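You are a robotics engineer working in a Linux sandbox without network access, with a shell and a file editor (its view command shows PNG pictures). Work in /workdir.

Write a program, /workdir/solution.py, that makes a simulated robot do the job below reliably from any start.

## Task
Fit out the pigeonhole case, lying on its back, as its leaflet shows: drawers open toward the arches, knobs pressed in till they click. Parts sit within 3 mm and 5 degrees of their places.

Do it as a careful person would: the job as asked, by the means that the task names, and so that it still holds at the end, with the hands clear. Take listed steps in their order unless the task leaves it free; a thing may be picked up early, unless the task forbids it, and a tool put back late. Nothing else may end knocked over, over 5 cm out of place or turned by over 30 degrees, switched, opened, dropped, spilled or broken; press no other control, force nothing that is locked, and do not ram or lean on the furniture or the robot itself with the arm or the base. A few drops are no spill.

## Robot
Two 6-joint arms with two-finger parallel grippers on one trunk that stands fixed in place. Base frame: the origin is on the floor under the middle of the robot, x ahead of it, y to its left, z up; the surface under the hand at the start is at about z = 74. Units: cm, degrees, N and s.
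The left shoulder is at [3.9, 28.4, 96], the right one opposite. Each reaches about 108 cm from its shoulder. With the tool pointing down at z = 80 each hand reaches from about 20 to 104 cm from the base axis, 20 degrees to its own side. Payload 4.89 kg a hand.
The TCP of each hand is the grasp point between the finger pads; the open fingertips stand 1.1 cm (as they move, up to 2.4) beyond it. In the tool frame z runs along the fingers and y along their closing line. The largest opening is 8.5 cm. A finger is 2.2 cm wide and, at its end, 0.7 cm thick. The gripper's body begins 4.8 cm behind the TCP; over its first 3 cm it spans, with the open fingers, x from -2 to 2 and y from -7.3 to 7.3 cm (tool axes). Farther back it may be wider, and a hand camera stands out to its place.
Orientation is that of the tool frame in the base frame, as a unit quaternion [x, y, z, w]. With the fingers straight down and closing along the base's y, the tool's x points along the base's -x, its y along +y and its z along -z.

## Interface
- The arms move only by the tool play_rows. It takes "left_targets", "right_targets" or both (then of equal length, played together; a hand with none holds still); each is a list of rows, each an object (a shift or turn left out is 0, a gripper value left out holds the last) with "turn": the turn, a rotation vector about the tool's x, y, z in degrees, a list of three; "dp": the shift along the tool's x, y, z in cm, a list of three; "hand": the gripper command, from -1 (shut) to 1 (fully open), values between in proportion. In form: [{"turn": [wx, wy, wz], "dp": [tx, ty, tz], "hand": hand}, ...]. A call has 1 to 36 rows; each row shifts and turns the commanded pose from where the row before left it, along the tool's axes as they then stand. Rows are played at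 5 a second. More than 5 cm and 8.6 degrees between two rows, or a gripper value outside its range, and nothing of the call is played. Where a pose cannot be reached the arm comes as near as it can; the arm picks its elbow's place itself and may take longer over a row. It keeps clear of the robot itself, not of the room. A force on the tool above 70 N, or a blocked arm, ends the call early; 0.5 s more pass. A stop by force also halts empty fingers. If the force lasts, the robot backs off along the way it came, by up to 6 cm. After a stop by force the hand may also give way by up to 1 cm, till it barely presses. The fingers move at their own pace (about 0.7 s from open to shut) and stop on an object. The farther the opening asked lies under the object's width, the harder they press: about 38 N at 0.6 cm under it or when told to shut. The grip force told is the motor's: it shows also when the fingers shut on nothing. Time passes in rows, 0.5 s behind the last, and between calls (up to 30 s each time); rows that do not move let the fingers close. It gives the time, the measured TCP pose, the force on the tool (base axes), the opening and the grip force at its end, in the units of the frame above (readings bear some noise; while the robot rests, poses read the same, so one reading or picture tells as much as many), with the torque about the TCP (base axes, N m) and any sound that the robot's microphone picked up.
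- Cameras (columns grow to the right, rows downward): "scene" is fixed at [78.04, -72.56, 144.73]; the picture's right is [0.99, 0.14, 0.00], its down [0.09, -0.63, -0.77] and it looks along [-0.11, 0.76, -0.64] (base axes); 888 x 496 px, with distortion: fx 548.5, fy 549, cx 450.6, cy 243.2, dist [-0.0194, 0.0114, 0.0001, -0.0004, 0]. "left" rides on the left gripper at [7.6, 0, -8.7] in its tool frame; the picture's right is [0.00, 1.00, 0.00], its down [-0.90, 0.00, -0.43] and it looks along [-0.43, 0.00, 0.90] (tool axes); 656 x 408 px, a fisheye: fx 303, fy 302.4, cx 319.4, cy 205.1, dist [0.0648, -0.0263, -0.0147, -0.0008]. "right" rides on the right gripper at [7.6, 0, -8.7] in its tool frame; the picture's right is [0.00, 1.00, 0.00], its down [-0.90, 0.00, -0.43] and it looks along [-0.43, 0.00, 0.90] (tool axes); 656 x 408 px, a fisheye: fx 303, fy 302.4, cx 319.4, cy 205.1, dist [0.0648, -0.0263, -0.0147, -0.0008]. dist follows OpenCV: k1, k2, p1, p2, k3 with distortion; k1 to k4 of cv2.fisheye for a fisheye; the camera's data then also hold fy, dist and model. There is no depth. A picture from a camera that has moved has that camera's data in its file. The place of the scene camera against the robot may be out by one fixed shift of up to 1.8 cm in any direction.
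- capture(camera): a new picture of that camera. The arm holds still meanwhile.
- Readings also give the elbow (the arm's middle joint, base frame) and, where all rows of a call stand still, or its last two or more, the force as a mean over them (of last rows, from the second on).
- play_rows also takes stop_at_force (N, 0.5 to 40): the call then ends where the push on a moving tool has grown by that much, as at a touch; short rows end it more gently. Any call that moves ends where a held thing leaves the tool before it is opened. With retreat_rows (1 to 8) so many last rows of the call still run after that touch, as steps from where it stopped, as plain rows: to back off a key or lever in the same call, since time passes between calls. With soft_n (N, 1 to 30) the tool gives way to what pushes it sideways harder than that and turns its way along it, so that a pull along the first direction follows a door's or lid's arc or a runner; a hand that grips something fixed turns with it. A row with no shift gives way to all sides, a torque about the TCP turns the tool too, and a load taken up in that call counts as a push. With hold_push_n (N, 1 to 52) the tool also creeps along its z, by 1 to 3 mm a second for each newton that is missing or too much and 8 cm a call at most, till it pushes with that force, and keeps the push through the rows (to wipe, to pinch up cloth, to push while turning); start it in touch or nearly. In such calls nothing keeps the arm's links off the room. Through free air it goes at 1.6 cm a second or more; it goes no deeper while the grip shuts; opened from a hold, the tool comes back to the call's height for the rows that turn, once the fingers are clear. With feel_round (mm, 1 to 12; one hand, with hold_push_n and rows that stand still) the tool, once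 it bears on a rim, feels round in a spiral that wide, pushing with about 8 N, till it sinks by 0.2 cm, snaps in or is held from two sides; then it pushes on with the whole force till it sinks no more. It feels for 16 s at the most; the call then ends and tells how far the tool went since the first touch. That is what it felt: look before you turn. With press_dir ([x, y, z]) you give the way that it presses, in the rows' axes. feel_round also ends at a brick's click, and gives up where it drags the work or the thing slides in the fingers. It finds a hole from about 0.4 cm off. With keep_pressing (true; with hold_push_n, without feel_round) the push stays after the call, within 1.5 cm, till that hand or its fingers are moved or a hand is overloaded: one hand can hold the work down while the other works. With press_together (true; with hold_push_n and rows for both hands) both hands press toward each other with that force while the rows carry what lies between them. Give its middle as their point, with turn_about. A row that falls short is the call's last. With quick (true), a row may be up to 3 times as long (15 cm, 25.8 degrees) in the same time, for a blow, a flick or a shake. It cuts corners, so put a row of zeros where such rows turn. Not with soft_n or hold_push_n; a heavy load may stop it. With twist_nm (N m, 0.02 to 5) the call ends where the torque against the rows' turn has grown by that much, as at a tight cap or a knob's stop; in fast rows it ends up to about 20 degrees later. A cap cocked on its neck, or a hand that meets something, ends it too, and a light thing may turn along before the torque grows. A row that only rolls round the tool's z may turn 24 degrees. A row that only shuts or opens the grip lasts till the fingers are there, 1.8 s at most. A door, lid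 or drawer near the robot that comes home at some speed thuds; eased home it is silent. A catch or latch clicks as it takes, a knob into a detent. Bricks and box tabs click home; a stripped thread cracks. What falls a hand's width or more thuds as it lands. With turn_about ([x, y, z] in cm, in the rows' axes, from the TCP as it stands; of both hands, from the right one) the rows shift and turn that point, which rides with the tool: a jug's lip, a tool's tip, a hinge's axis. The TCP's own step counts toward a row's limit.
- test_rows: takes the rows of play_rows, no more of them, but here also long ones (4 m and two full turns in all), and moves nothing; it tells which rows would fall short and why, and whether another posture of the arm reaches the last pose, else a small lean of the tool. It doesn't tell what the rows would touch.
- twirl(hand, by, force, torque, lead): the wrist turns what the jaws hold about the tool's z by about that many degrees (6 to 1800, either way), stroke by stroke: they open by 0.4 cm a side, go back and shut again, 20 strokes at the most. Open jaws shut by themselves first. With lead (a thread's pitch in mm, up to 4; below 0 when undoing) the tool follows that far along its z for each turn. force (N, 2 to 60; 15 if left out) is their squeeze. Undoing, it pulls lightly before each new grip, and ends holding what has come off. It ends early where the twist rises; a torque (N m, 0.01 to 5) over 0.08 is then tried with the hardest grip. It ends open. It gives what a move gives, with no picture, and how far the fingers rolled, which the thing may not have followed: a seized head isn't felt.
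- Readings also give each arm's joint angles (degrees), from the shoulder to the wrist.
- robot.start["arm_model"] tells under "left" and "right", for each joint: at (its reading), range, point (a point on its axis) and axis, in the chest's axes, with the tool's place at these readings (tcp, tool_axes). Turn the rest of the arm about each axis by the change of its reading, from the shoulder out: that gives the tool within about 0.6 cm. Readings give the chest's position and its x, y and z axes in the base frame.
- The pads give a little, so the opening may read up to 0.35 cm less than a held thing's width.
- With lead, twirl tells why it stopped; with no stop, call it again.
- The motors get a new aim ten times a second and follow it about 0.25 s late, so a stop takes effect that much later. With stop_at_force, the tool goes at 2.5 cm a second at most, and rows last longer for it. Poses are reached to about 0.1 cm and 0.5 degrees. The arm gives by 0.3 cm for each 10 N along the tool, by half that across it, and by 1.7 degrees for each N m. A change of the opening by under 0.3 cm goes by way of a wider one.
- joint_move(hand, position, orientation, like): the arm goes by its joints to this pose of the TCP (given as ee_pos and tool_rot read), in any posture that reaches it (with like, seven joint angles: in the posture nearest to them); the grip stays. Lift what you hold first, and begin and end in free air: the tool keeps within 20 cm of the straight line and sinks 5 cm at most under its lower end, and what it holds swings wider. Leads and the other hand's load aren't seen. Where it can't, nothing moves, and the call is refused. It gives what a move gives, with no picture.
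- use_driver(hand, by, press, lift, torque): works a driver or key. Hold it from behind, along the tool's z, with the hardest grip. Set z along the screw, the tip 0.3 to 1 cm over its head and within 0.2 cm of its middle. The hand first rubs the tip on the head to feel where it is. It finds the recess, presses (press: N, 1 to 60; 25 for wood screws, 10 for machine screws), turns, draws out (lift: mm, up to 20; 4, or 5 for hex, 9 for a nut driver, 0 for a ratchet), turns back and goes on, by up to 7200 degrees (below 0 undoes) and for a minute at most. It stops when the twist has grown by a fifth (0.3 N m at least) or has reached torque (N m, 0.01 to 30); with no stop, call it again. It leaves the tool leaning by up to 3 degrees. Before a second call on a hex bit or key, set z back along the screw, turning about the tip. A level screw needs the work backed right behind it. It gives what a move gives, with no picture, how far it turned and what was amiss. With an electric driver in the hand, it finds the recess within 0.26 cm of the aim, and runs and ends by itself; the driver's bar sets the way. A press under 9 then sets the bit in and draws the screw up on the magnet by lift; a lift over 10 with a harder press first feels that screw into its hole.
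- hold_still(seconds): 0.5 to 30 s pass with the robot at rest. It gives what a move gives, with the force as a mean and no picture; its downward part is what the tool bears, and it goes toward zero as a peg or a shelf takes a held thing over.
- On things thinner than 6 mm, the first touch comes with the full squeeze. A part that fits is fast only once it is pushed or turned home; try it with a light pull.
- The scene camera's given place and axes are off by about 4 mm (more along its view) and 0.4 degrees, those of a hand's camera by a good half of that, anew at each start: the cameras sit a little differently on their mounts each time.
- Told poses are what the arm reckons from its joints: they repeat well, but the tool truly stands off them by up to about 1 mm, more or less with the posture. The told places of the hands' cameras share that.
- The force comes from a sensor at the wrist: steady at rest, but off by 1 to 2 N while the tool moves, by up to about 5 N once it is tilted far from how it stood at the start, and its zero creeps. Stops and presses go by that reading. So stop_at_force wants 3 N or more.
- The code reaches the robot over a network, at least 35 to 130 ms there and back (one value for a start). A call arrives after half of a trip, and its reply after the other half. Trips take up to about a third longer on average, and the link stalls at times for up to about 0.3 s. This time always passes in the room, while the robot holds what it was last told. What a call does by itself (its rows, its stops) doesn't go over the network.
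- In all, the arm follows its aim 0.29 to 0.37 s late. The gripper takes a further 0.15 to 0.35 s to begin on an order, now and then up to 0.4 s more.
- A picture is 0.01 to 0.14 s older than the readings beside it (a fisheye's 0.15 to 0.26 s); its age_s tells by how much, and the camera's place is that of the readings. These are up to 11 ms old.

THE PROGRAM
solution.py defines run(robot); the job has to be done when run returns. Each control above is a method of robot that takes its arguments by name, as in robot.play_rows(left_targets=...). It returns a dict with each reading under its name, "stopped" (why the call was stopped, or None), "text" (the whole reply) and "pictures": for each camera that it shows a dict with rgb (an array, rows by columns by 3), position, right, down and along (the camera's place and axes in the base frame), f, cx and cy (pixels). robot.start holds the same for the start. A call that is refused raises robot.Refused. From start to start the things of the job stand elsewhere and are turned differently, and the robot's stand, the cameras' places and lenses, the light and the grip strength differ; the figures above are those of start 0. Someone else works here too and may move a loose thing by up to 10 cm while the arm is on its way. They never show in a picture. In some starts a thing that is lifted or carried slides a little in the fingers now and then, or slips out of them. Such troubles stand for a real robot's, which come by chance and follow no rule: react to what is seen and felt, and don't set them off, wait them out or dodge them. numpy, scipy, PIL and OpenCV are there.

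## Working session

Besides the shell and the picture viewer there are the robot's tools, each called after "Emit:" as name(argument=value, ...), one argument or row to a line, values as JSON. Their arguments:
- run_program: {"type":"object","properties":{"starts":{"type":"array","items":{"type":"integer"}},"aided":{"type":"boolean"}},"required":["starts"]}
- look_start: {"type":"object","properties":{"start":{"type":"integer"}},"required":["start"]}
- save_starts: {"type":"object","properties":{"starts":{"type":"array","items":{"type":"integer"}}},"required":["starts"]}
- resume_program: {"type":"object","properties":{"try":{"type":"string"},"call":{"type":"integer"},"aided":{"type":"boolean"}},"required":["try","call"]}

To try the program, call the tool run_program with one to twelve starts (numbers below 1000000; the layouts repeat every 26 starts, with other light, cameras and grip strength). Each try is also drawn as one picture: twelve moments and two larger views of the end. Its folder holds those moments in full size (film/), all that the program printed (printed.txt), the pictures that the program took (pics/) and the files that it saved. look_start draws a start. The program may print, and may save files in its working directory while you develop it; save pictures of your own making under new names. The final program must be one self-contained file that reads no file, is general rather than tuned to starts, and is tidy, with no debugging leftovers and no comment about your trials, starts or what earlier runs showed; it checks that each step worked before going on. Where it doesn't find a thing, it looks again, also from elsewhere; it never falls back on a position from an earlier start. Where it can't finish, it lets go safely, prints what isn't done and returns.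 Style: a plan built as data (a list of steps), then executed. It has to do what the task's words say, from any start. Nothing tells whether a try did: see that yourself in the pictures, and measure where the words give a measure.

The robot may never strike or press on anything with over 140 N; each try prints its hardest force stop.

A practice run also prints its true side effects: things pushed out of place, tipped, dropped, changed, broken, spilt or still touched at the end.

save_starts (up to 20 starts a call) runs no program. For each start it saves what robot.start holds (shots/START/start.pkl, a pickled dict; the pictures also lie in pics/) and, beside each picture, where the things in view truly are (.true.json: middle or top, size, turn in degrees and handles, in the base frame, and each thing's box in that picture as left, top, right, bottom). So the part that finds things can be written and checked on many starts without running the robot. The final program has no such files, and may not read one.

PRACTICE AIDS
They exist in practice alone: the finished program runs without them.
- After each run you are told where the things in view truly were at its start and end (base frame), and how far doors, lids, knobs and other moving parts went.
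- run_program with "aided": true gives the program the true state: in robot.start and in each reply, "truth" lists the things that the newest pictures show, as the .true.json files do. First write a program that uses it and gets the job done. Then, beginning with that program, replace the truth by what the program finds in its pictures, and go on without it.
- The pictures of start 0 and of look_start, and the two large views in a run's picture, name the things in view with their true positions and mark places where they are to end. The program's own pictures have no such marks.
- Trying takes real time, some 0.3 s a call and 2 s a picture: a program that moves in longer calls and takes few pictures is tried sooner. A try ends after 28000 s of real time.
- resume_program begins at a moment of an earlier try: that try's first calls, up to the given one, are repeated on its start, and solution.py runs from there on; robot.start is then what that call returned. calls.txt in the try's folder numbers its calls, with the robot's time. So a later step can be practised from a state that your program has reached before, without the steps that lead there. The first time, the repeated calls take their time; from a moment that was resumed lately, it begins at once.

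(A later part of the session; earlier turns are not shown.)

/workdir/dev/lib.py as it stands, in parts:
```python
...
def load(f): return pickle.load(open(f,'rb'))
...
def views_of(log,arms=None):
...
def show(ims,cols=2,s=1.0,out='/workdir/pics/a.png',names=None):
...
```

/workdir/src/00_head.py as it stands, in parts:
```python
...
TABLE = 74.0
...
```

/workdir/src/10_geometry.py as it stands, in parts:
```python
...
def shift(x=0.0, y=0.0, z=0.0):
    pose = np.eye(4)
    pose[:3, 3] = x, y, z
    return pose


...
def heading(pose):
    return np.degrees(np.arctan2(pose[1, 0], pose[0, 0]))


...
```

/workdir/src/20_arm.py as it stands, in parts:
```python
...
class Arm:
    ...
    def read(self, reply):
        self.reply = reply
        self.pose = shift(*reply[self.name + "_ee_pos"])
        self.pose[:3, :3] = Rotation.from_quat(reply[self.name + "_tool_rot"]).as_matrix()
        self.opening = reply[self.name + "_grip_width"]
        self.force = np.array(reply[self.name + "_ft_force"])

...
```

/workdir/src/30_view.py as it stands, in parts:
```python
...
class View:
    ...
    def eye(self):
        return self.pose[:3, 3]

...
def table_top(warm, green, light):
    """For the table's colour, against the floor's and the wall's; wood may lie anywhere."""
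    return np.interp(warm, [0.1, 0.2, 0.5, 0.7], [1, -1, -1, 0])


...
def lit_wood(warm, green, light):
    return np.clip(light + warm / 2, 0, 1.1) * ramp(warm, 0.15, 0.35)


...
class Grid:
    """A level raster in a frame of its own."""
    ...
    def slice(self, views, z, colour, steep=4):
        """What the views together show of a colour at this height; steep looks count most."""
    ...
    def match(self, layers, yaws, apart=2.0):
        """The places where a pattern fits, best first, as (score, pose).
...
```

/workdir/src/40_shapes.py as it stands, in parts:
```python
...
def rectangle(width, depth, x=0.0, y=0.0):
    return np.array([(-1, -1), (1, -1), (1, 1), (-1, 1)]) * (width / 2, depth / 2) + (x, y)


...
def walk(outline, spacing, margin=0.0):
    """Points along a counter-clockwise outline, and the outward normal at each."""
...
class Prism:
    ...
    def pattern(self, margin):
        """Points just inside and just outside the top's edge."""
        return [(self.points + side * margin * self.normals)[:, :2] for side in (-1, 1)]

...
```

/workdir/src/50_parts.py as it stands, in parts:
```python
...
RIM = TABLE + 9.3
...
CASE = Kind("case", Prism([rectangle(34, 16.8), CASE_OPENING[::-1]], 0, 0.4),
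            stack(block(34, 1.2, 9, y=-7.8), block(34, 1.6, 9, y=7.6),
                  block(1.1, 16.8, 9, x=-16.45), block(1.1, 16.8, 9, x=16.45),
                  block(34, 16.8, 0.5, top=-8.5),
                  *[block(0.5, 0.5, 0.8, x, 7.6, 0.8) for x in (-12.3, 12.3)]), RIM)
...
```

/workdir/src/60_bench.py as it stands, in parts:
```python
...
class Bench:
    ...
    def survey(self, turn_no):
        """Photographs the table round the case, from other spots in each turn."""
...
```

Emit:
run_program(
  starts=[1,2,3,4,5,7,8,9,10,11,12,13],
  aided=true,
)

```text
start 1: the program ran to its end; ended at 158 s after 83 calls; force stops 0; side effects: none; picture: runs/012_start1/film.png
truly, at the start (base frame, cm): pigeonhole case middle [72.0, 5.8, 79.2], turned -45.0 degrees; grooved divider middle [49.0, 29.9, 78.6], turned -45.0 degrees; grooved divider middle [52.4, 26.5, 78.6], turned -45.0 degrees; grooved divider middle [55.8, 23.1, 78.6], turned -45.0 degrees; shelf slat middle [86.8, -16.5, 78.6], turned -45.0 degrees; stamp drawer middle [34.2, 12.1, 78.2], turned -36.0 degrees; arched valance middle [61.0, -14.6, 74.4], turned -9.0 degrees; shelf slat middle [89.9, -13.4, 78.6], turned -45.0 degrees; stamp drawer middle [43.1, 15.4, 78.2], turned 167.0 degrees; arched valance middle [56.9, -0.9, 74.4], turned 99.0 degrees; shelf slat middle [93.0, -10.3, 78.6], turned -45.0 degrees; stamp drawer middle [45.1, 4.5, 78.2], turned 137.0 degrees; arched valance middle [65.2, -9.0, 74.4], turned -42.0 degrees; shelf slat middle [96.1, -7.1, 78.6], turned -45.0 degrees; stamp drawer middle [78.6, 20.1, 78.2], turned -28.0 degrees; arched valance middle [74.6, -14.7, 74.4], turned -24.0 degrees
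truly, at the end (base frame, cm): pigeonhole case middle [72.0, 5.8, 79.2], turned -45.0 degrees; grooved divider middle [49.0, 29.9, 78.6], turned -45.0 degrees; grooved divider middle [52.4, 26.5, 78.6], turned -45.0 degrees; grooved divider middle [55.8, 23.1, 78.6], turned -45.0 degrees; shelf slat middle [86.8, -16.5, 78.6], turned -45.0 degrees; stamp drawer middle [34.2, 12.1, 78.2], turned -36.0 degrees; arched valance middle [61.0, -14.6, 74.4], turned -9.0 degrees; shelf slat middle [89.9, -13.4, 78.6], turned -45.0 degrees; stamp drawer middle [43.1, 15.4, 78.2], turned 167.0 degrees; arched valance middle [56.9, -0.9, 74.4], turned 99.0 degrees; shelf slat middle [93.0, -10.3, 78.6], turned -45.0 degrees; stamp drawer middle [45.1, 4.5, 78.2], turned 137.0 degrees; arched valance middle [65.2, -9.0, 74.4], turned -42.0 degrees; shelf slat middle [96.1, -7.1, 78.6], turned -45.0 degrees; stamp drawer middle [78.6, 20.1, 78.2], turned -28.0 degrees; arched valance middle [74.6, -14.7, 74.4], turned -24.0 degrees
calib left 4 [72.    5.78] 135.16 support 0.65 [ 7.37 -0.24 -8.46]
calib left 4 [72.    5.78] -44.83 support 1.0 [ 7.39 -0.25 -8.45]
calib left 6 [71.96  5.81] -44.94 support 0.98 [ 7.47 -0.3  -8.44]
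calib right 6 [71.98  5.83] -44.99 support 0.97 [ 7.35  0.2  -8.71]
table [25.5 15.6] -45.0 122.0 [('case', array([72. ,  5.8]), np.float64(-45.0)), ('leaflet', array([91.6, 16.1]), np.float64(-48.0))] 27

start 2: the program ran to its end; ended at 156 s after 84 calls; force stops 0; side effects: none; picture: runs/012_start2/film.png
truly, at the start (base frame, cm): pigeonhole case middle [68.4, 23.5, 79.2], turned -45.0 degrees; grooved divider middle [45.5, 47.6, 78.6], turned -45.0 degrees; grooved divider middle [48.9, 44.2, 78.6], turned -45.0 degrees; grooved divider middle [52.3, 40.8, 78.6], turned -45.0 degrees; shelf slat middle [83.2, 1.2, 78.6], turned -45.0 degrees; stamp drawer middle [37.3, 36.4, 78.2], turned 73.0 degrees; arched valance middle [58.5, 3.5, 74.4], turned -4.0 degrees; shelf slat middle [86.3, 4.3, 78.6], turned -45.0 degrees; stamp drawer middle [35.0, 26.7, 78.2], turned -37.0 degrees; arched valance middle [68.8, -5.2, 74.4], turned -46.0 degrees; shelf slat middle [89.4, 7.4, 78.6], turned -45.0 degrees; stamp drawer middle [44.1, 29.2, 78.2], turned 122.0 degrees; arched valance middle [64.1, 7.8, 74.4], turned -37.0 degrees; shelf slat middle [92.6, 10.5, 78.6], turned -45.0 degrees; stamp drawer middle [47.4, 17.3, 78.2], turned 7.0 degrees; arched valance middle [73.1, 0.2, 74.4], turned -42.0 degrees
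truly, at the end (base frame, cm): pigeonhole case middle [68.4, 23.5, 79.2], turned -45.0 degrees; grooved divider middle [45.5, 47.6, 78.6], turned -45.0 degrees; grooved divider middle [48.9, 44.2, 78.6], turned -45.0 degrees; grooved divider middle [52.3, 40.8, 78.6], turned -45.0 degrees; shelf slat middle [83.2, 1.2, 78.6], turned -45.0 degrees; stamp drawer middle [37.3, 36.4, 78.2], turned 73.0 degrees; arched valance middle [58.5, 3.5, 74.4], turned -4.0 degrees; shelf slat middle [86.3, 4.3, 78.6], turned -45.0 degrees; stamp drawer middle [35.0, 26.7, 78.2], turned -37.0 degrees; arched valance middle [68.8, -5.2, 74.4], turned -46.0 degrees; shelf slat middle [89.4, 7.4, 78.6], turned -45.0 degrees; stamp drawer middle [44.1, 29.2, 78.2], turned 122.0 degrees; arched valance middle [64.1, 7.8, 74.4], turned -37.0 degrees; shelf slat middle [92.6, 10.5, 78.6], turned -45.0 degrees; stamp drawer middle [47.4, 17.3, 78.2], turned 7.0 degrees; arched valance middle [73.1, 0.2, 74.4], turned -42.0 degrees
calib left 4 [68.47 23.5 ] 134.95 support 0.62 [ 7.7   0.06 -8.8 ]
calib left 4 [68.47 23.49] -45.02 support 0.99 [ 7.76  0.04 -8.75]
calib left 6 [68.45 23.52] -44.91 support 0.97 [ 7.62 -0.03 -8.79]
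calib right 6 [68.47 23.48] -45.01 support 0.98 [ 7.42  0.13 -8.86]
table [20.7 31.5] -44.0 123.0 [('case', array([68.5, 23.5]), np.float64(-45.0)), ('leaflet', array([82.1, 36.1]), np.float64(-42.5))] 27

start 3: the program ran to its end; ended at 161 s after 86 calls; force stops 0; side effects: none; picture: runs/012_start3/film.png
truly, at the start (base frame, cm): pigeonhole case middle [67.9, 9.7, 79.2], turned -54.0 degrees; grooved divider middle [41.9, 29.9, 78.6], turned -45.0 degrees; grooved divider middle [45.3, 26.5, 78.6], turned -45.0 degrees; grooved divider middle [48.7, 23.1, 78.6], turned -45.0 degrees; shelf slat middle [79.7, -16.5, 78.6], turned -45.0 degrees; stamp drawer middle [29.3, 17.8, 78.2], turned -94.0 degrees; arched valance middle [54.8, -2.6, 74.4], turned 132.0 degrees; shelf slat middle [82.8, -13.4, 78.6], turned -45.0 degrees; stamp drawer middle [36.2, 11.3, 78.2], turned -123.0 degrees; arched valance middle [63.8, -23.3, 74.4], turned -126.0 degrees; shelf slat middle [85.9, -10.3, 78.6], turned -45.0 degrees; stamp drawer middle [45.8, 0.6, 78.2], turned 33.0 degrees; arched valance middle [61.0, -9.8, 74.4], turned -46.0 degrees; shelf slat middle [89.0, -7.1, 78.6], turned -45.0 degrees; stamp drawer middle [50.6, -10.5, 78.2], turned -13.0 degrees; arched valance middle [69.7, -18.7, 74.4], turned -54.0 degrees
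truly, at the end (base frame, cm): pigeonhole case middle [67.9, 9.7, 79.2], turned -54.0 degrees; grooved divider middle [41.9, 29.9, 78.6], turned -45.0 degrees; grooved divider middle [45.3, 26.5, 78.6], turned -45.0 degrees; grooved divider middle [48.7, 23.1, 78.6], turned -45.0 degrees; shelf slat middle [79.7, -16.5, 78.6], turned -45.0 degrees; stamp drawer middle [29.3, 17.8, 78.2], turned -94.0 degrees; arched valance middle [54.8, -2.6, 74.4], turned 132.0 degrees; shelf slat middle [82.8, -13.4, 78.6], turned -45.0 degrees; stamp drawer middle [36.2, 11.3, 78.2], turned -123.0 degrees; arched valance middle [63.8, -23.3, 74.4], turned -126.0 degrees; shelf slat middle [85.9, -10.3, 78.6], turned -45.0 degrees; stamp drawer middle [45.8, 0.6, 78.2], turned 33.0 degrees; arched valance middle [61.0, -9.8, 74.4], turned -46.0 degrees; shelf slat middle [89.0, -7.1, 78.6], turned -45.0 degrees; stamp drawer middle [50.6, -10.5, 78.2], turned -13.0 degrees; arched valance middle [69.7, -18.7, 74.4], turned -54.0 degrees
calib left 4 [67.87  9.69] 125.58 support 0.64 [ 7.74  0.29 -9.22]
calib left 4 [67.87  9.69] -54.4 support 1.0 [ 7.77  0.28 -9.19]
calib left 6 [67.89  9.68] -54.42 support 0.98 [ 7.71  0.24 -9.19]
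calib right 6 [67.87  9.71] -54.29 support 0.99 [ 7.57 -0.02 -8.74]
table [18.9 13.8] -44.0 122.0 [('case', array([67.9,  9.7]), np.float64(-54.3)), ('leaflet', array([77.7, 21.7]), np.float64(-47.0))] 28

start 4: the program ran to its end; ended at 161 s after 83 calls; force stops 0; side effects: none; picture: runs/012_start4/film.png
truly, at the start (base frame, cm): pigeonhole case middle [74.6, 12.0, 79.2], turned 154.0 degrees; grooved divider middle [49.0, 29.9, 78.6], turned -45.0 degrees; grooved divider middle [52.4, 26.5, 78.6], turned -45.0 degrees; grooved divider middle [55.8, 23.1, 78.6], turned -45.0 degrees; shelf slat middle [86.8, -16.5, 78.6], turned -45.0 degrees; stamp drawer middle [38.5, 9.9, 78.2], turned -53.0 degrees; arched valance middle [63.5, -14.3, 74.4], turned -17.0 degrees; shelf slat middle [89.9, -13.4, 78.6], turned -45.0 degrees; stamp drawer middle [39.3, 18.1, 78.2], turned 140.0 degrees; arched valance middle [70.6, -22.0, 74.4], turned -28.0 degrees; shelf slat middle [93.0, -10.3, 78.6], turned -45.0 degrees; stamp drawer middle [54.1, -8.4, 78.2], turned 110.0 degrees; arched valance middle [47.7, 6.6, 74.4], turned 42.0 degrees; shelf slat middle [96.1, -7.1, 78.6], turned -45.0 degrees; stamp drawer middle [59.0, -0.8, 78.2], turned 6.0 degrees; arched valance middle [76.4, -17.3, 74.4], turned -28.0 degrees
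truly, at the end (base frame, cm): pigeonhole case middle [74.6, 12.0, 79.2], turned 154.0 degrees; grooved divider middle [49.0, 29.9, 78.6], turned -45.0 degrees; grooved divider middle [52.4, 26.5, 78.6], turned -45.0 degrees; grooved divider middle [55.8, 23.1, 78.6], turned -45.0 degrees; shelf slat middle [86.8, -16.5, 78.6], turned -45.0 degrees; stamp drawer middle [38.5, 9.9, 78.2], turned -53.0 degrees; arched valance middle [63.5, -14.3, 74.4], turned -17.0 degrees; shelf slat middle [89.9, -13.4, 78.6], turned -45.0 degrees; stamp drawer middle [39.3, 18.1, 78.2], turned 140.0 degrees; arched valance middle [70.6, -22.0, 74.4], turned -28.0 degrees; shelf slat middle [93.0, -10.3, 78.6], turned -45.0 degrees; stamp drawer middle [54.1, -8.4, 78.2], turned 110.0 degrees; arched valance middle [47.7, 6.6, 74.4], turned 42.0 degrees; shelf slat middle [96.1, -7.1, 78.6], turned -45.0 degrees; stamp drawer middle [59.0, -0.8, 78.2], turned 6.0 degrees; arched valance middle [76.4, -17.3, 74.4], turned -28.0 degrees
calib left 4 [74.61 11.99] 153.99 support 1.0 [ 7.36  0.13 -8.47]
calib left 4 [74.61 12.  ] -25.99 support 0.67 [ 7.33  0.13 -8.49]
calib left 6 [74.59 11.99] 153.95 support 0.98 [ 7.39  0.22 -8.46]
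calib right 6 [74.55 11.99] 153.77 support 0.99 [ 7.48 -0.06 -8.8 ]
table [25.5 15.6] -45.0 116.0 [('case', array([74.5, 12. ]), np.float64(153.8)), ('leaflet', array([89.5, 19.1]), np.float64(-45.0))] 27

start 5: the program ran to its end; ended at 158 s after 86 calls; force stops 0; side effects: none; picture: runs/012_start5/film.png
truly, at the start (base frame, cm): pigeonhole case middle [63.9, 5.6, 79.2], turned -46.0 degrees; grooved divider middle [41.9, 29.9, 78.6], turned -45.0 degrees; grooved divider middle [45.3, 26.5, 78.6], turned -45.0 degrees; grooved divider middle [48.7, 23.1, 78.6], turned -45.0 degrees; shelf slat middle [79.7, -16.5, 78.6], turned -45.0 degrees; stamp drawer middle [44.8, -2.4, 78.2], turned 128.0 degrees; arched valance middle [77.0, 13.4, 74.4], turned -55.0 degrees; shelf slat middle [82.8, -13.4, 78.6], turned -45.0 degrees; stamp drawer middle [27.8, 17.7, 78.2], turned 87.0 degrees; arched valance middle [93.5, 0.5, 74.4], turned 150.0 degrees; shelf slat middle [85.9, -10.3, 78.6], turned -45.0 degrees; stamp drawer middle [38.2, 8.7, 78.2], turned -145.0 degrees; arched valance middle [69.0, 24.1, 74.4], turned 106.0 degrees; shelf slat middle [89.0, -7.1, 78.6], turned -45.0 degrees; stamp drawer middle [53.5, -8.6, 78.2], turned -49.0 degrees; arched valance middle [65.7, -14.9, 74.4], turned -36.0 degrees
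truly, at the end (base frame, cm): pigeonhole case middle [63.9, 5.6, 79.2], turned -46.0 degrees; grooved divider middle [41.9, 29.9, 78.6], turned -45.0 degrees; grooved divider middle [45.3, 26.5, 78.6], turned -45.0 degrees; grooved divider middle [48.7, 23.1, 78.6], turned -45.0 degrees; shelf slat middle [79.7, -16.5, 78.6], turned -45.0 degrees; stamp drawer middle [44.8, -2.4, 78.2], turned 128.0 degrees; arched valance middle [77.0, 13.4, 74.4], turned -55.0 degrees; shelf slat middle [82.8, -13.4, 78.6], turned -45.0 degrees; stamp drawer middle [27.8, 17.7, 78.2], turned 87.0 degrees; arched valance middle [93.5, 0.5, 74.4], turned 150.0 degrees; shelf slat middle [85.9, -10.3, 78.6], turned -45.0 degrees; stamp drawer middle [38.2, 8.7, 78.2], turned -145.0 degrees; arched valance middle [69.0, 24.1, 74.4], turned 106.0 degrees; shelf slat middle [89.0, -7.1, 78.6], turned -45.0 degrees; stamp drawer middle [53.5, -8.6, 78.2], turned -49.0 degrees; arched valance middle [65.7, -14.9, 74.4], turned -36.0 degrees
calib left 4 [63.98  5.55] 133.82 support 0.64 [ 7.46 -0.23 -8.65]
calib left 4 [63.98  5.55] -46.17 support 1.0 [ 7.49 -0.25 -8.62]
calib left 6 [63.94  5.59] -46.2 support 0.99 [ 7.49 -0.3  -8.6 ]
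calib right 6 [63.88  5.61] -46.21 support 0.98 [ 7.6  -0.21 -8.72]
table [19.1 14.8] -45.0 120.0 [('case', array([63.9,  5.6]), np.float64(-46.2)), ('leaflet', array([79.8, 20.9]), np.float64(-48.0))] 28

start 7: the program ran to its end; ended at 251 s after 128 calls; force stops 0; side effects: none; picture: runs/012_start7/film.png
truly, at the start (base frame, cm): pigeonhole case middle [50.0, -36.8, 79.2], turned -90.0 degrees; grooved divider middle [50.8, -3.5, 78.6], turned -90.0 degrees; grooved divider middle [50.8, -8.3, 78.6], turned -90.0 degrees; grooved divider middle [50.8, -13.1, 78.6], turned -90.0 degrees; shelf slat middle [44.7, -63.0, 78.6], turned -90.0 degrees; stamp drawer middle [30.9, -3.6, 78.2], turned -108.0 degrees; arched valance middle [30.4, -41.6, 74.4], turned 103.0 degrees; shelf slat middle [49.1, -63.0, 78.6], turned -90.0 degrees; stamp drawer middle [62.3, -22.2, 78.2], turned 96.0 degrees; arched valance middle [29.0, -55.8, 74.4], turned -74.0 degrees; shelf slat middle [53.5, -63.0, 78.6], turned -90.0 degrees; stamp drawer middle [29.9, -24.2, 78.2], turned -44.0 degrees; arched valance middle [36.7, -43.6, 74.4], turned -88.0 degrees; shelf slat middle [57.9, -63.0, 78.6], turned -90.0 degrees; stamp drawer middle [36.0, -33.3, 78.2], turned -88.0 degrees; arched valance middle [38.6, -57.6, 74.4], turned 13.0 degrees
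truly, at the end (base frame, cm): pigeonhole case middle [50.0, -36.8, 79.2], turned -90.0 degrees; grooved divider middle [50.8, -3.5, 78.6], turned -90.0 degrees; grooved divider middle [50.8, -8.3, 78.6], turned -90.0 degrees; grooved divider middle [50.8, -13.1, 78.6], turned -90.0 degrees; shelf slat middle [44.7, -63.0, 78.6], turned -90.0 degrees; stamp drawer middle [30.9, -3.6, 78.2], turned -108.0 degrees; arched valance middle [30.4, -41.6, 74.4], turned 103.0 degrees; shelf slat middle [49.1, -63.0, 78.6], turned -90.0 degrees; stamp drawer middle [62.3, -22.2, 78.2], turned 96.0 degrees; arched valance middle [29.0, -55.8, 74.4], turned -74.0 degrees; shelf slat middle [53.5, -63.0, 78.6], turned -90.0 degrees; stamp drawer middle [29.9, -24.2, 78.2], turned -44.0 degrees; arched valance middle [36.7, -43.6, 74.4], turned -88.0 degrees; shelf slat middle [57.9, -63.0, 78.6], turned -90.0 degrees; stamp drawer middle [36.0, -33.3, 78.2], turned -88.0 degrees; arched valance middle [38.6, -57.6, 74.4], turned 13.0 degrees
calib right 4 [ 49.97 -36.78] 89.86 support 0.68 [ 7.23  0.12 -8.88]
calib right 4 [ 49.73 -36.82] -87.44 support 0.71 [ 7.77 -0.23 -8.83]
calib right 4 [ 49.99 -36.77] 89.94 support 0.68 [ 7.31  0.1  -8.85]
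calib right 4 [ 49.69 -36.83] -87.3 support 0.72 [ 7.81 -0.23 -8.82]
calib right 4 [ 49.99 -36.77] 90.02 support 0.68 [ 7.32  0.05 -8.87]
calib right 4 [ 49.68 -36.83] -87.18 support 0.72 [ 7.83 -0.31 -8.84]
calib right 4 [ 49.99 -36.76] 90.05 support 0.68 [ 7.27  0.06 -8.87]
calib right 4 [ 49.99 -36.77] -89.96 support 1.0 [ 7.29  0.07 -8.84]
calib left 4 [ 50.04 -36.83] -90.32 support 0.94 [ 7.7   0.23 -8.86]
calib right 6 [ 49.99 -36.78] -90.01 support 0.98 [ 7.28  0.03 -8.83]
table [24.  4.] -90.0 111.0 [('case', array([ 50. , -36.8]), np.float64(-90.0)), ('leaflet', array([ 68.8, -32.8]), np.float64(-99.0))] 41

start 8: the program ran to its end; ended at 70 s after 33 calls; force stops 0; side effects: none; picture: runs/012_start8/film.png
truly, at the start (base frame, cm): pigeonhole case middle [69.0, 21.1, 79.2], turned 125.0 degrees; grooved divider middle [45.5, 40.5, 78.6], turned -45.0 degrees; grooved divider middle [48.9, 37.1, 78.6], turned -45.0 degrees; grooved divider middle [52.3, 33.7, 78.6], turned -45.0 degrees; shelf slat middle [83.2, -5.9, 78.6], turned -45.0 degrees; stamp drawer middle [32.9, 24.5, 78.2], turned 97.0 degrees; arched valance middle [48.6, 4.1, 74.4], turned 144.0 degrees; shelf slat middle [86.3, -2.8, 78.6], turned -45.0 degrees; stamp drawer middle [41.1, 17.3, 78.2], turned 40.0 degrees; arched valance middle [58.0, 6.4, 74.4], turned -140.0 degrees; shelf slat middle [89.4, 0.4, 78.6], turned -45.0 degrees; stamp drawer middle [51.9, 12.0, 78.2], turned -104.0 degrees; arched valance middle [63.2, -8.1, 74.4], turned 140.0 degrees; shelf slat middle [92.6, 3.5, 78.6], turned -45.0 degrees; stamp drawer middle [63.2, 1.4, 78.2], turned 141.0 degrees; arched valance middle [70.5, -5.6, 74.4], turned -43.0 degrees
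truly, at the end (base frame, cm): pigeonhole case middle [69.0, 21.1, 79.2], turned 125.0 degrees; grooved divider middle [45.5, 40.5, 78.6], turned -45.0 degrees; grooved divider middle [48.9, 37.1, 78.6], turned -45.0 degrees; grooved divider middle [52.3, 33.7, 78.6], turned -45.0 degrees; shelf slat middle [83.2, -5.9, 78.6], turned -45.0 degrees; stamp drawer middle [32.9, 24.5, 78.2], turned 97.0 degrees; arched valance middle [48.6, 4.1, 74.4], turned 144.0 degrees; shelf slat middle [86.3, -2.8, 78.6], turned -45.0 degrees; stamp drawer middle [41.1, 17.3, 78.2], turned 40.0 degrees; arched valance middle [58.0, 6.4, 74.4], turned -140.0 degrees; shelf slat middle [89.4, 0.4, 78.6], turned -45.0 degrees; stamp drawer middle [51.9, 12.0, 78.2], turned -104.0 degrees; arched valance middle [63.2, -8.1, 74.4], turned 140.0 degrees; shelf slat middle [92.6, 3.5, 78.6], turned -45.0 degrees; stamp drawer middle [63.2, 1.4, 78.2], turned 141.0 degrees; arched valance middle [70.5, -5.6, 74.4], turned -43.0 degrees
calib left 4 [68.98 21.07] 125.09 support 1.0 [ 7.79  0.15 -9.13]
calib left 4 [68.98 21.07] -54.89 support 0.64 [ 7.76  0.15 -9.17]
Traceback (most recent call last):
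  File "solution.py", line 832, in run
    b.explore()
    ~~~~~~~~~^^
  File "solution.py", line 704, in explore
    self.find_leaflet()
    ~~~~~~~~~~~~~~~~~^^
  File "solution.py", line 791, in find_leaflet
    raise Trouble("the leaflet was not found")
<run_path>.Trouble: the leaflet was not found

table [121.8  38.3] -139.0 79.0 [('case', array([69. , 21.1]), np.float64(125.1))] 11

start 9: the program ran to its end; ended at 158 s after 84 calls; force stops 0; side effects: none; picture: runs/012_start9/film.png
truly, at the start (base frame, cm): pigeonhole case middle [68.4, 16.4, 79.2], turned -45.0 degrees; grooved divider middle [45.5, 40.5, 78.6], turned -45.0 degrees; grooved divider middle [48.9, 37.1, 78.6], turned -45.0 degrees; grooved divider middle [52.3, 33.7, 78.6], turned -45.0 degrees; shelf slat middle [83.2, -5.9, 78.6], turned -45.0 degrees; stamp drawer middle [29.4, 26.2, 78.2], turned -104.0 degrees; arched valance middle [39.5, 22.9, 74.4], turned 2.0 degrees; shelf slat middle [86.3, -2.8, 78.6], turned -45.0 degrees; stamp drawer middle [45.5, 15.4, 78.2], turned -40.0 degrees; arched valance middle [70.0, -11.7, 74.4], turned -33.0 degrees; shelf slat middle [89.4, 0.4, 78.6], turned -45.0 degrees; stamp drawer middle [50.9, 1.9, 78.2], turned -58.0 degrees; arched valance middle [64.5, -0.9, 74.4], turned -72.0 degrees; shelf slat middle [92.6, 3.5, 78.6], turned -45.0 degrees; stamp drawer middle [54.2, 11.3, 78.2], turned -42.0 degrees; arched valance middle [107.3, -10.6, 74.4], turned 129.0 degrees
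truly, at the end (base frame, cm): pigeonhole case middle [68.4, 16.4, 79.2], turned -45.0 degrees; grooved divider middle [45.5, 40.5, 78.6], turned -45.0 degrees; grooved divider middle [48.9, 37.1, 78.6], turned -45.0 degrees; grooved divider middle [52.3, 33.7, 78.6], turned -45.0 degrees; shelf slat middle [83.2, -5.9, 78.6], turned -45.0 degrees; stamp drawer middle [29.4, 26.2, 78.2], turned -104.0 degrees; arched valance middle [39.5, 22.9, 74.4], turned 2.0 degrees; shelf slat middle [86.3, -2.8, 78.6], turned -45.0 degrees; stamp drawer middle [45.5, 15.4, 78.2], turned -40.0 degrees; arched valance middle [70.0, -11.7, 74.4], turned -33.0 degrees; shelf slat middle [89.4, 0.4, 78.6], turned -45.0 degrees; stamp drawer middle [50.9, 1.9, 78.2], turned -58.0 degrees; arched valance middle [64.5, -0.9, 74.4], turned -72.0 degrees; shelf slat middle [92.6, 3.5, 78.6], turned -45.0 degrees; stamp drawer middle [54.2, 11.3, 78.2], turned -42.0 degrees; walnut cornice middle [94.0, -13.8, 74.7], turned 46.0 degrees
calib left 4 [68.44 16.34] 135.01 support 0.66 [ 7.44  0.13 -8.88]
calib left 4 [68.44 16.33] -44.98 support 1.0 [ 7.49  0.11 -8.84]
calib left 6 [68.42 16.35] -45.05 support 0.97 [ 7.47 -0.01 -8.83]
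calib right 6 [68.44 16.42] -45.02 support 0.98 [ 7.17  0.09 -8.38]
table [21.9 26.2] -45.0 122.0 [('case', array([68.4, 16.4]), np.float64(-45.0)), ('leaflet', array([89. , 19.9]), np.float64(-34.5))] 27

start 10: the program ran to its end; ended at 109 s after 65 calls; force stops 0; side effects: none; picture: runs/012_start10/film.png
truly, at the start (base frame, cm): pigeonhole case middle [50.0, -31.8, 79.2], turned -90.0 degrees; grooved divider middle [50.8, 1.5, 78.6], turned -90.0 degrees; grooved divider middle [50.8, -3.3, 78.6], turned -90.0 degrees; grooved divider middle [50.8, -8.1, 78.6], turned -90.0 degrees; shelf slat middle [44.7, -58.0, 78.6], turned -90.0 degrees; stamp drawer middle [33.9, -1.0, 78.2], turned -92.0 degrees; arched valance middle [29.2, -22.2, 74.4], turned 117.0 degrees; shelf slat middle [49.1, -58.0, 78.6], turned -90.0 degrees; stamp drawer middle [37.1, -14.8, 78.2], turned 75.0 degrees; arched valance middle [41.5, -73.8, 74.4], turned -18.0 degrees; shelf slat middle [53.5, -58.0, 78.6], turned -90.0 degrees; stamp drawer middle [27.6, -1.4, 78.2], turned 105.0 degrees; arched valance middle [35.9, -53.5, 74.4], turned 138.0 degrees; shelf slat middle [57.9, -58.0, 78.6], turned -90.0 degrees; stamp drawer middle [27.7, -11.2, 78.2], turned -110.0 degrees; arched valance middle [34.4, -39.4, 74.4], turned 121.0 degrees
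truly, at the end (base frame, cm): pigeonhole case middle [50.0, -31.8, 79.2], turned -90.0 degrees; grooved divider middle [50.8, 1.5, 78.6], turned -90.0 degrees; grooved divider middle [50.8, -3.3, 78.6], turned -90.0 degrees; grooved divider middle [50.8, -8.1, 78.6], turned -90.0 degrees; shelf slat middle [44.7, -58.0, 78.6], turned -90.0 degrees; stamp drawer middle [33.9, -1.0, 78.2], turned -92.0 degrees; arched valance middle [29.2, -22.2, 74.4], turned 117.0 degrees; shelf slat middle [49.1, -58.0, 78.6], turned -90.0 degrees; stamp drawer middle [37.1, -14.8, 78.2], turned 75.0 degrees; arched valance middle [41.5, -73.8, 74.4], turned -18.0 degrees; shelf slat middle [53.5, -58.0, 78.6], turned -90.0 degrees; stamp drawer middle [27.6, -1.4, 78.2], turned 105.0 degrees; arched valance middle [35.9, -53.5, 74.4], turned 138.0 degrees; shelf slat middle [57.9, -58.0, 78.6], turned -90.0 degrees; stamp drawer middle [27.7, -11.2, 78.2], turned -110.0 degrees; arched valance middle [34.4, -39.4, 74.4], turned 121.0 degrees
calib right 4 [ 50.02 -31.78] 90.17 support 0.65 [ 7.78  0.05 -9.2 ]
calib right 4 [ 50.02 -31.78] -89.86 support 1.0 [ 7.79  0.06 -9.16]
calib right 6 [ 49.99 -31.78] -89.88 support 0.98 [ 7.72  0.08 -9.16]
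table [24.  9.] -90.0 111.0 [('case', array([ 50. , -31.8]), np.float64(-89.9)), ('leaflet', array([ 68.8, -35. ]), np.float64(-90.0))] 22

start 11: the program ran to its end; ended at 156 s after 84 calls; force stops 0; side effects: none; picture: runs/012_start11/film.png
truly, at the start (base frame, cm): pigeonhole case middle [72.7, 10.1, 79.2], turned -58.0 degrees; grooved divider middle [45.5, 26.4, 78.6], turned -45.0 degrees; grooved divider middle [48.9, 23.0, 78.6], turned -45.0 degrees; grooved divider middle [52.3, 19.6, 78.6], turned -45.0 degrees; shelf slat middle [83.2, -20.0, 78.6], turned -45.0 degrees; stamp drawer middle [30.3, 13.0, 78.2], turned 43.0 degrees; arched valance middle [62.2, -20.7, 74.4], turned -58.0 degrees; shelf slat middle [86.3, -16.9, 78.6], turned -45.0 degrees; stamp drawer middle [38.9, 11.3, 78.2], turned 22.0 degrees; arched valance middle [68.4, -28.4, 74.4], turned -24.0 degrees; shelf slat middle [89.4, -13.8, 78.6], turned -45.0 degrees; stamp drawer middle [44.3, 2.4, 78.2], turned -96.0 degrees; arched valance middle [57.7, -10.8, 74.4], turned -55.0 degrees; shelf slat middle [92.6, -10.7, 78.6], turned -45.0 degrees; stamp drawer middle [50.1, -5.0, 78.2], turned -162.0 degrees; arched valance middle [67.2, -17.3, 74.4], turned -37.0 degrees
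truly, at the end (base frame, cm): pigeonhole case middle [72.7, 10.1, 79.2], turned -58.0 degrees; grooved divider middle [45.5, 26.4, 78.6], turned -45.0 degrees; grooved divider middle [48.9, 23.0, 78.6], turned -45.0 degrees; grooved divider middle [52.3, 19.6, 78.6], turned -45.0 degrees; shelf slat middle [83.2, -20.0, 78.6], turned -45.0 degrees; stamp drawer middle [30.3, 13.0, 78.2], turned 43.0 degrees; arched valance middle [62.2, -20.7, 74.4], turned -58.0 degrees; shelf slat middle [86.3, -16.9, 78.6], turned -45.0 degrees; stamp drawer middle [38.9, 11.3, 78.2], turned 22.0 degrees; arched valance middle [68.4, -28.4, 74.4], turned -24.0 degrees; shelf slat middle [89.4, -13.8, 78.6], turned -45.0 degrees; stamp drawer middle [44.3, 2.4, 78.2], turned -96.0 degrees; arched valance middle [57.7, -10.8, 74.4], turned -55.0 degrees; shelf slat middle [92.6, -10.7, 78.6], turned -45.0 degrees; stamp drawer middle [50.1, -5.0, 78.2], turned -162.0 degrees; arched valance middle [67.2, -17.3, 74.4], turned -37.0 degrees
calib left 4 [72.67 10.22] 121.88 support 0.65 [ 7.57  0.02 -8.75]
calib left 4 [72.67 10.21] -58.1 support 1.0 [ 7.6   0.02 -8.7 ]
calib left 6 [72.67 10.2 ] -57.95 support 0.97 [ 7.55 -0.07 -8.7 ]
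calib right 6 [72.71 10.07] -58.06 support 0.99 [ 7.65 -0.   -9.09]
table [21.2 12.7] -45.0 122.0 [('case', array([72.7, 10.1]), np.float64(-58.1)), ('leaflet', array([86.1, 15.4]), np.float64(-45.0))] 27

start 12: the program ran to its end; ended at 156 s after 83 calls; force stops 0; side effects: none; picture: runs/012_start12/film.png
truly, at the start (base frame, cm): pigeonhole case middle [68.4, 9.3, 79.2], turned -45.0 degrees; grooved divider middle [45.5, 33.4, 78.6], turned -45.0 degrees; grooved divider middle [48.9, 30.1, 78.6], turned -45.0 degrees; grooved divider middle [52.3, 26.7, 78.6], turned -45.0 degrees; shelf slat middle [83.2, -12.9, 78.6], turned -45.0 degrees; stamp drawer middle [38.3, 17.9, 78.2], turned 70.0 degrees; arched valance middle [71.6, -13.3, 74.4], turned -15.0 degrees; shelf slat middle [86.3, -9.8, 78.6], turned -45.0 degrees; stamp drawer middle [46.4, 11.5, 78.2], turned 110.0 degrees; arched valance middle [61.5, -16.8, 74.4], turned -40.0 degrees; shelf slat middle [89.4, -6.7, 78.6], turned -45.0 degrees; stamp drawer middle [53.1, -0.3, 78.2], turned -75.0 degrees; arched valance middle [61.4, -6.7, 74.4], turned -46.0 degrees; shelf slat middle [92.6, -3.6, 78.6], turned -45.0 degrees; stamp drawer middle [84.7, 16.3, 78.2], turned 150.0 degrees; arched valance middle [82.2, -19.5, 74.4], turned 135.0 degrees
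truly, at the end (base frame, cm): pigeonhole case middle [68.4, 9.3, 79.2], turned -45.0 degrees; grooved divider middle [45.5, 33.4, 78.6], turned -45.0 degrees; grooved divider middle [48.9, 30.1, 78.6], turned -45.0 degrees; grooved divider middle [52.3, 26.7, 78.6], turned -45.0 degrees; shelf slat middle [83.2, -12.9, 78.6], turned -45.0 degrees; stamp drawer middle [38.3, 17.9, 78.2], turned 70.0 degrees; arched valance middle [71.6, -13.3, 74.4], turned -15.0 degrees; shelf slat middle [86.3, -9.8, 78.6], turned -45.0 degrees; stamp drawer middle [46.4, 11.5, 78.2], turned 110.0 degrees; arched valance middle [61.5, -16.8, 74.4], turned -40.0 degrees; shelf slat middle [89.4, -6.7, 78.6], turned -45.0 degrees; stamp drawer middle [53.1, -0.3, 78.2], turned -75.0 degrees; arched valance middle [61.4, -6.7, 74.4], turned -46.0 degrees; shelf slat middle [92.6, -3.6, 78.6], turned -45.0 degrees; stamp drawer middle [84.7, 16.3, 78.2], turned 150.0 degrees; arched valance middle [82.2, -19.5, 74.4], turned 135.0 degrees
calib left 4 [68.42  9.36] 135.2 support 0.65 [ 7.53  0.14 -8.66]
calib left 4 [68.41  9.36] -44.81 support 1.0 [ 7.56  0.13 -8.63]
calib left 6 [68.42  9.38] -44.9 support 0.99 [ 7.6   0.05 -8.61]
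calib right 6 [68.47  9.32] -44.94 support 0.99 [ 7.63  0.1  -8.45]
table [21.9 19.1] -45.0 121.0 [('case', array([68.5,  9.3]), np.float64(-44.9)), ('leaflet', array([86.4, 22.2]), np.float64(-45.0))] 27

start 13: the program ran to its end; ended at 111 s after 65 calls; force stops 0; side effects: none; picture: runs/012_start13/film.png
truly, at the start (base frame, cm): pigeonhole case middle [55.0, -31.8, 79.2], turned -90.0 degrees; grooved divider middle [55.8, 1.5, 78.6], turned -90.0 degrees; grooved divider middle [55.8, -3.3, 78.6], turned -90.0 degrees; grooved divider middle [55.8, -8.1, 78.6], turned -90.0 degrees; shelf slat middle [49.7, -58.0, 78.6], turned -90.0 degrees; stamp drawer middle [39.4, -0.8, 78.2], turned 179.0 degrees; arched valance middle [33.8, -37.6, 74.4], turned 144.0 degrees; shelf slat middle [54.1, -58.0, 78.6], turned -90.0 degrees; stamp drawer middle [41.7, -9.6, 78.2], turned 166.0 degrees; arched valance middle [36.8, -52.7, 74.4], turned -93.0 degrees; shelf slat middle [58.5, -58.0, 78.6], turned -90.0 degrees; stamp drawer middle [70.8, -32.0, 78.2], turned -55.0 degrees; arched valance middle [41.1, -40.6, 74.4], turned -88.0 degrees; shelf slat middle [62.9, -58.0, 78.6], turned -90.0 degrees; stamp drawer middle [38.7, -25.5, 78.2], turned 147.0 degrees; arched valance middle [44.3, -52.2, 74.4], turned 12.0 degrees
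truly, at the end (base frame, cm): pigeonhole case middle [55.0, -31.8, 79.2], turned -90.0 degrees; grooved divider middle [55.8, 1.5, 78.6], turned -90.0 degrees; grooved divider middle [55.8, -3.3, 78.6], turned -90.0 degrees; grooved divider middle [55.8, -8.1, 78.6], turned -90.0 degrees; shelf slat middle [49.7, -58.0, 78.6], turned -90.0 degrees; stamp drawer middle [39.4, -0.8, 78.2], turned 179.0 degrees; arched valance middle [33.8, -37.6, 74.4], turned 144.0 degrees; shelf slat middle [54.1, -58.0, 78.6], turned -90.0 degrees; stamp drawer middle [41.7, -9.6, 78.2], turned 166.0 degrees; arched valance middle [36.8, -52.7, 74.4], turned -93.0 degrees; shelf slat middle [58.5, -58.0, 78.6], turned -90.0 degrees; stamp drawer middle [70.8, -32.0, 78.2], turned -55.0 degrees; arched valance middle [41.1, -40.6, 74.4], turned -88.0 degrees; shelf slat middle [62.9, -58.0, 78.6], turned -90.0 degrees; stamp drawer middle [38.7, -25.5, 78.2], turned 147.0 degrees; arched valance middle [44.3, -52.2, 74.4], turned 12.0 degrees
calib right 4 [ 55.01 -31.79] 90.11 support 0.64 [ 7.6  -0.11 -8.88]
calib right 4 [ 55.02 -31.79] -89.9 support 1.0 [ 7.62 -0.1  -8.85]
calib right 6 [ 55.   -31.78] -89.96 support 0.98 [ 7.56 -0.19 -8.83]
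table [27.9  7.5] -89.0 111.0 [('case', array([ 55. , -31.8]), np.float64(-90.0)), ('leaflet', array([ 75.8, -33.9]), np.float64(-89.0))] 22
```

```bash
cd /workdir && cat >> dev/lib.py <<'EOF'
def survey_of(n):
    f=sorted(glob.glob(f'/workdir/runs/*_start{n}/survey.pkl'))[-1];return load(f)
EOF
cat > dev/t8.py <<'EOF'
exec(open('/workdir/dev/lib.py').read())
D=survey_of(8);V,arms=views_of(D['log'][:6]);print([d['tag'] for d in D['log'][:7]])
g=Grid(shift(69,21),(-70,70),(-70,70),1.5);m=g.slice(V,TABLE,table_top,2)
ims=[cv2.resize(m[::-1]*.5+.5,(408,408)),V[3].rgb,table_top(*cv2.split(V[3].tones))*.5+.5]
D=survey_of(7);V,arms=views_of(D['log'][:6])
grid = Grid(np.eye(4), (20, 105), (-90, 60), 1.0)
inside = np.mgrid[-16:17, -8:9].reshape(2, -1).T
around = walk(rectangle(42, 25), 0.5)[0]
image = grid.slice(V[:2], RIM - 4, orange, 1)
score, rough = grid.match([(image, inside, 1), (image, around, -0.5)], range(0, 180, 5))[0];print(score,rough[:2,3],heading(rough))
grid = Grid(shift(z=RIM)@rough, (-30, 30), (-21, 21), 0.25)
image = grid.slice(V[2:], RIM, lit_wood);inside, outside = CASE.shape.pattern(0.4)
for s,p in grid.match([(image, inside, 1), (image, outside, -1)], np.arange(-30, 31, 1.5))[:3]: print(s,p[:2,3],heading(p))
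ims+=[cv2.resize(image,None,fx=2.4,fy=2.4),V[3].rgb,lit_wood(*cv2.split(V[3].tones))]
show(ims,3,.8)
EOF
python3 dev/t8.py
```

```text
['run/<module>/_run_code', 'run/<module>/_run_code', 'look_at/fit_case/find_case', 'look_at/fit_case/find_case', 'look_at/fit_case/find_case', 'look_at/fit_case/find_case', 'look_at/survey/explore']
1.2327919 [ 50. -36.] 90.0
0.30935973 [ 49.75 -37.  ] 90.0
0.20107973 [ 49.75 -30.  ] 91.5
0.18246922 [ 49.75 -44.  ] 90.0
```

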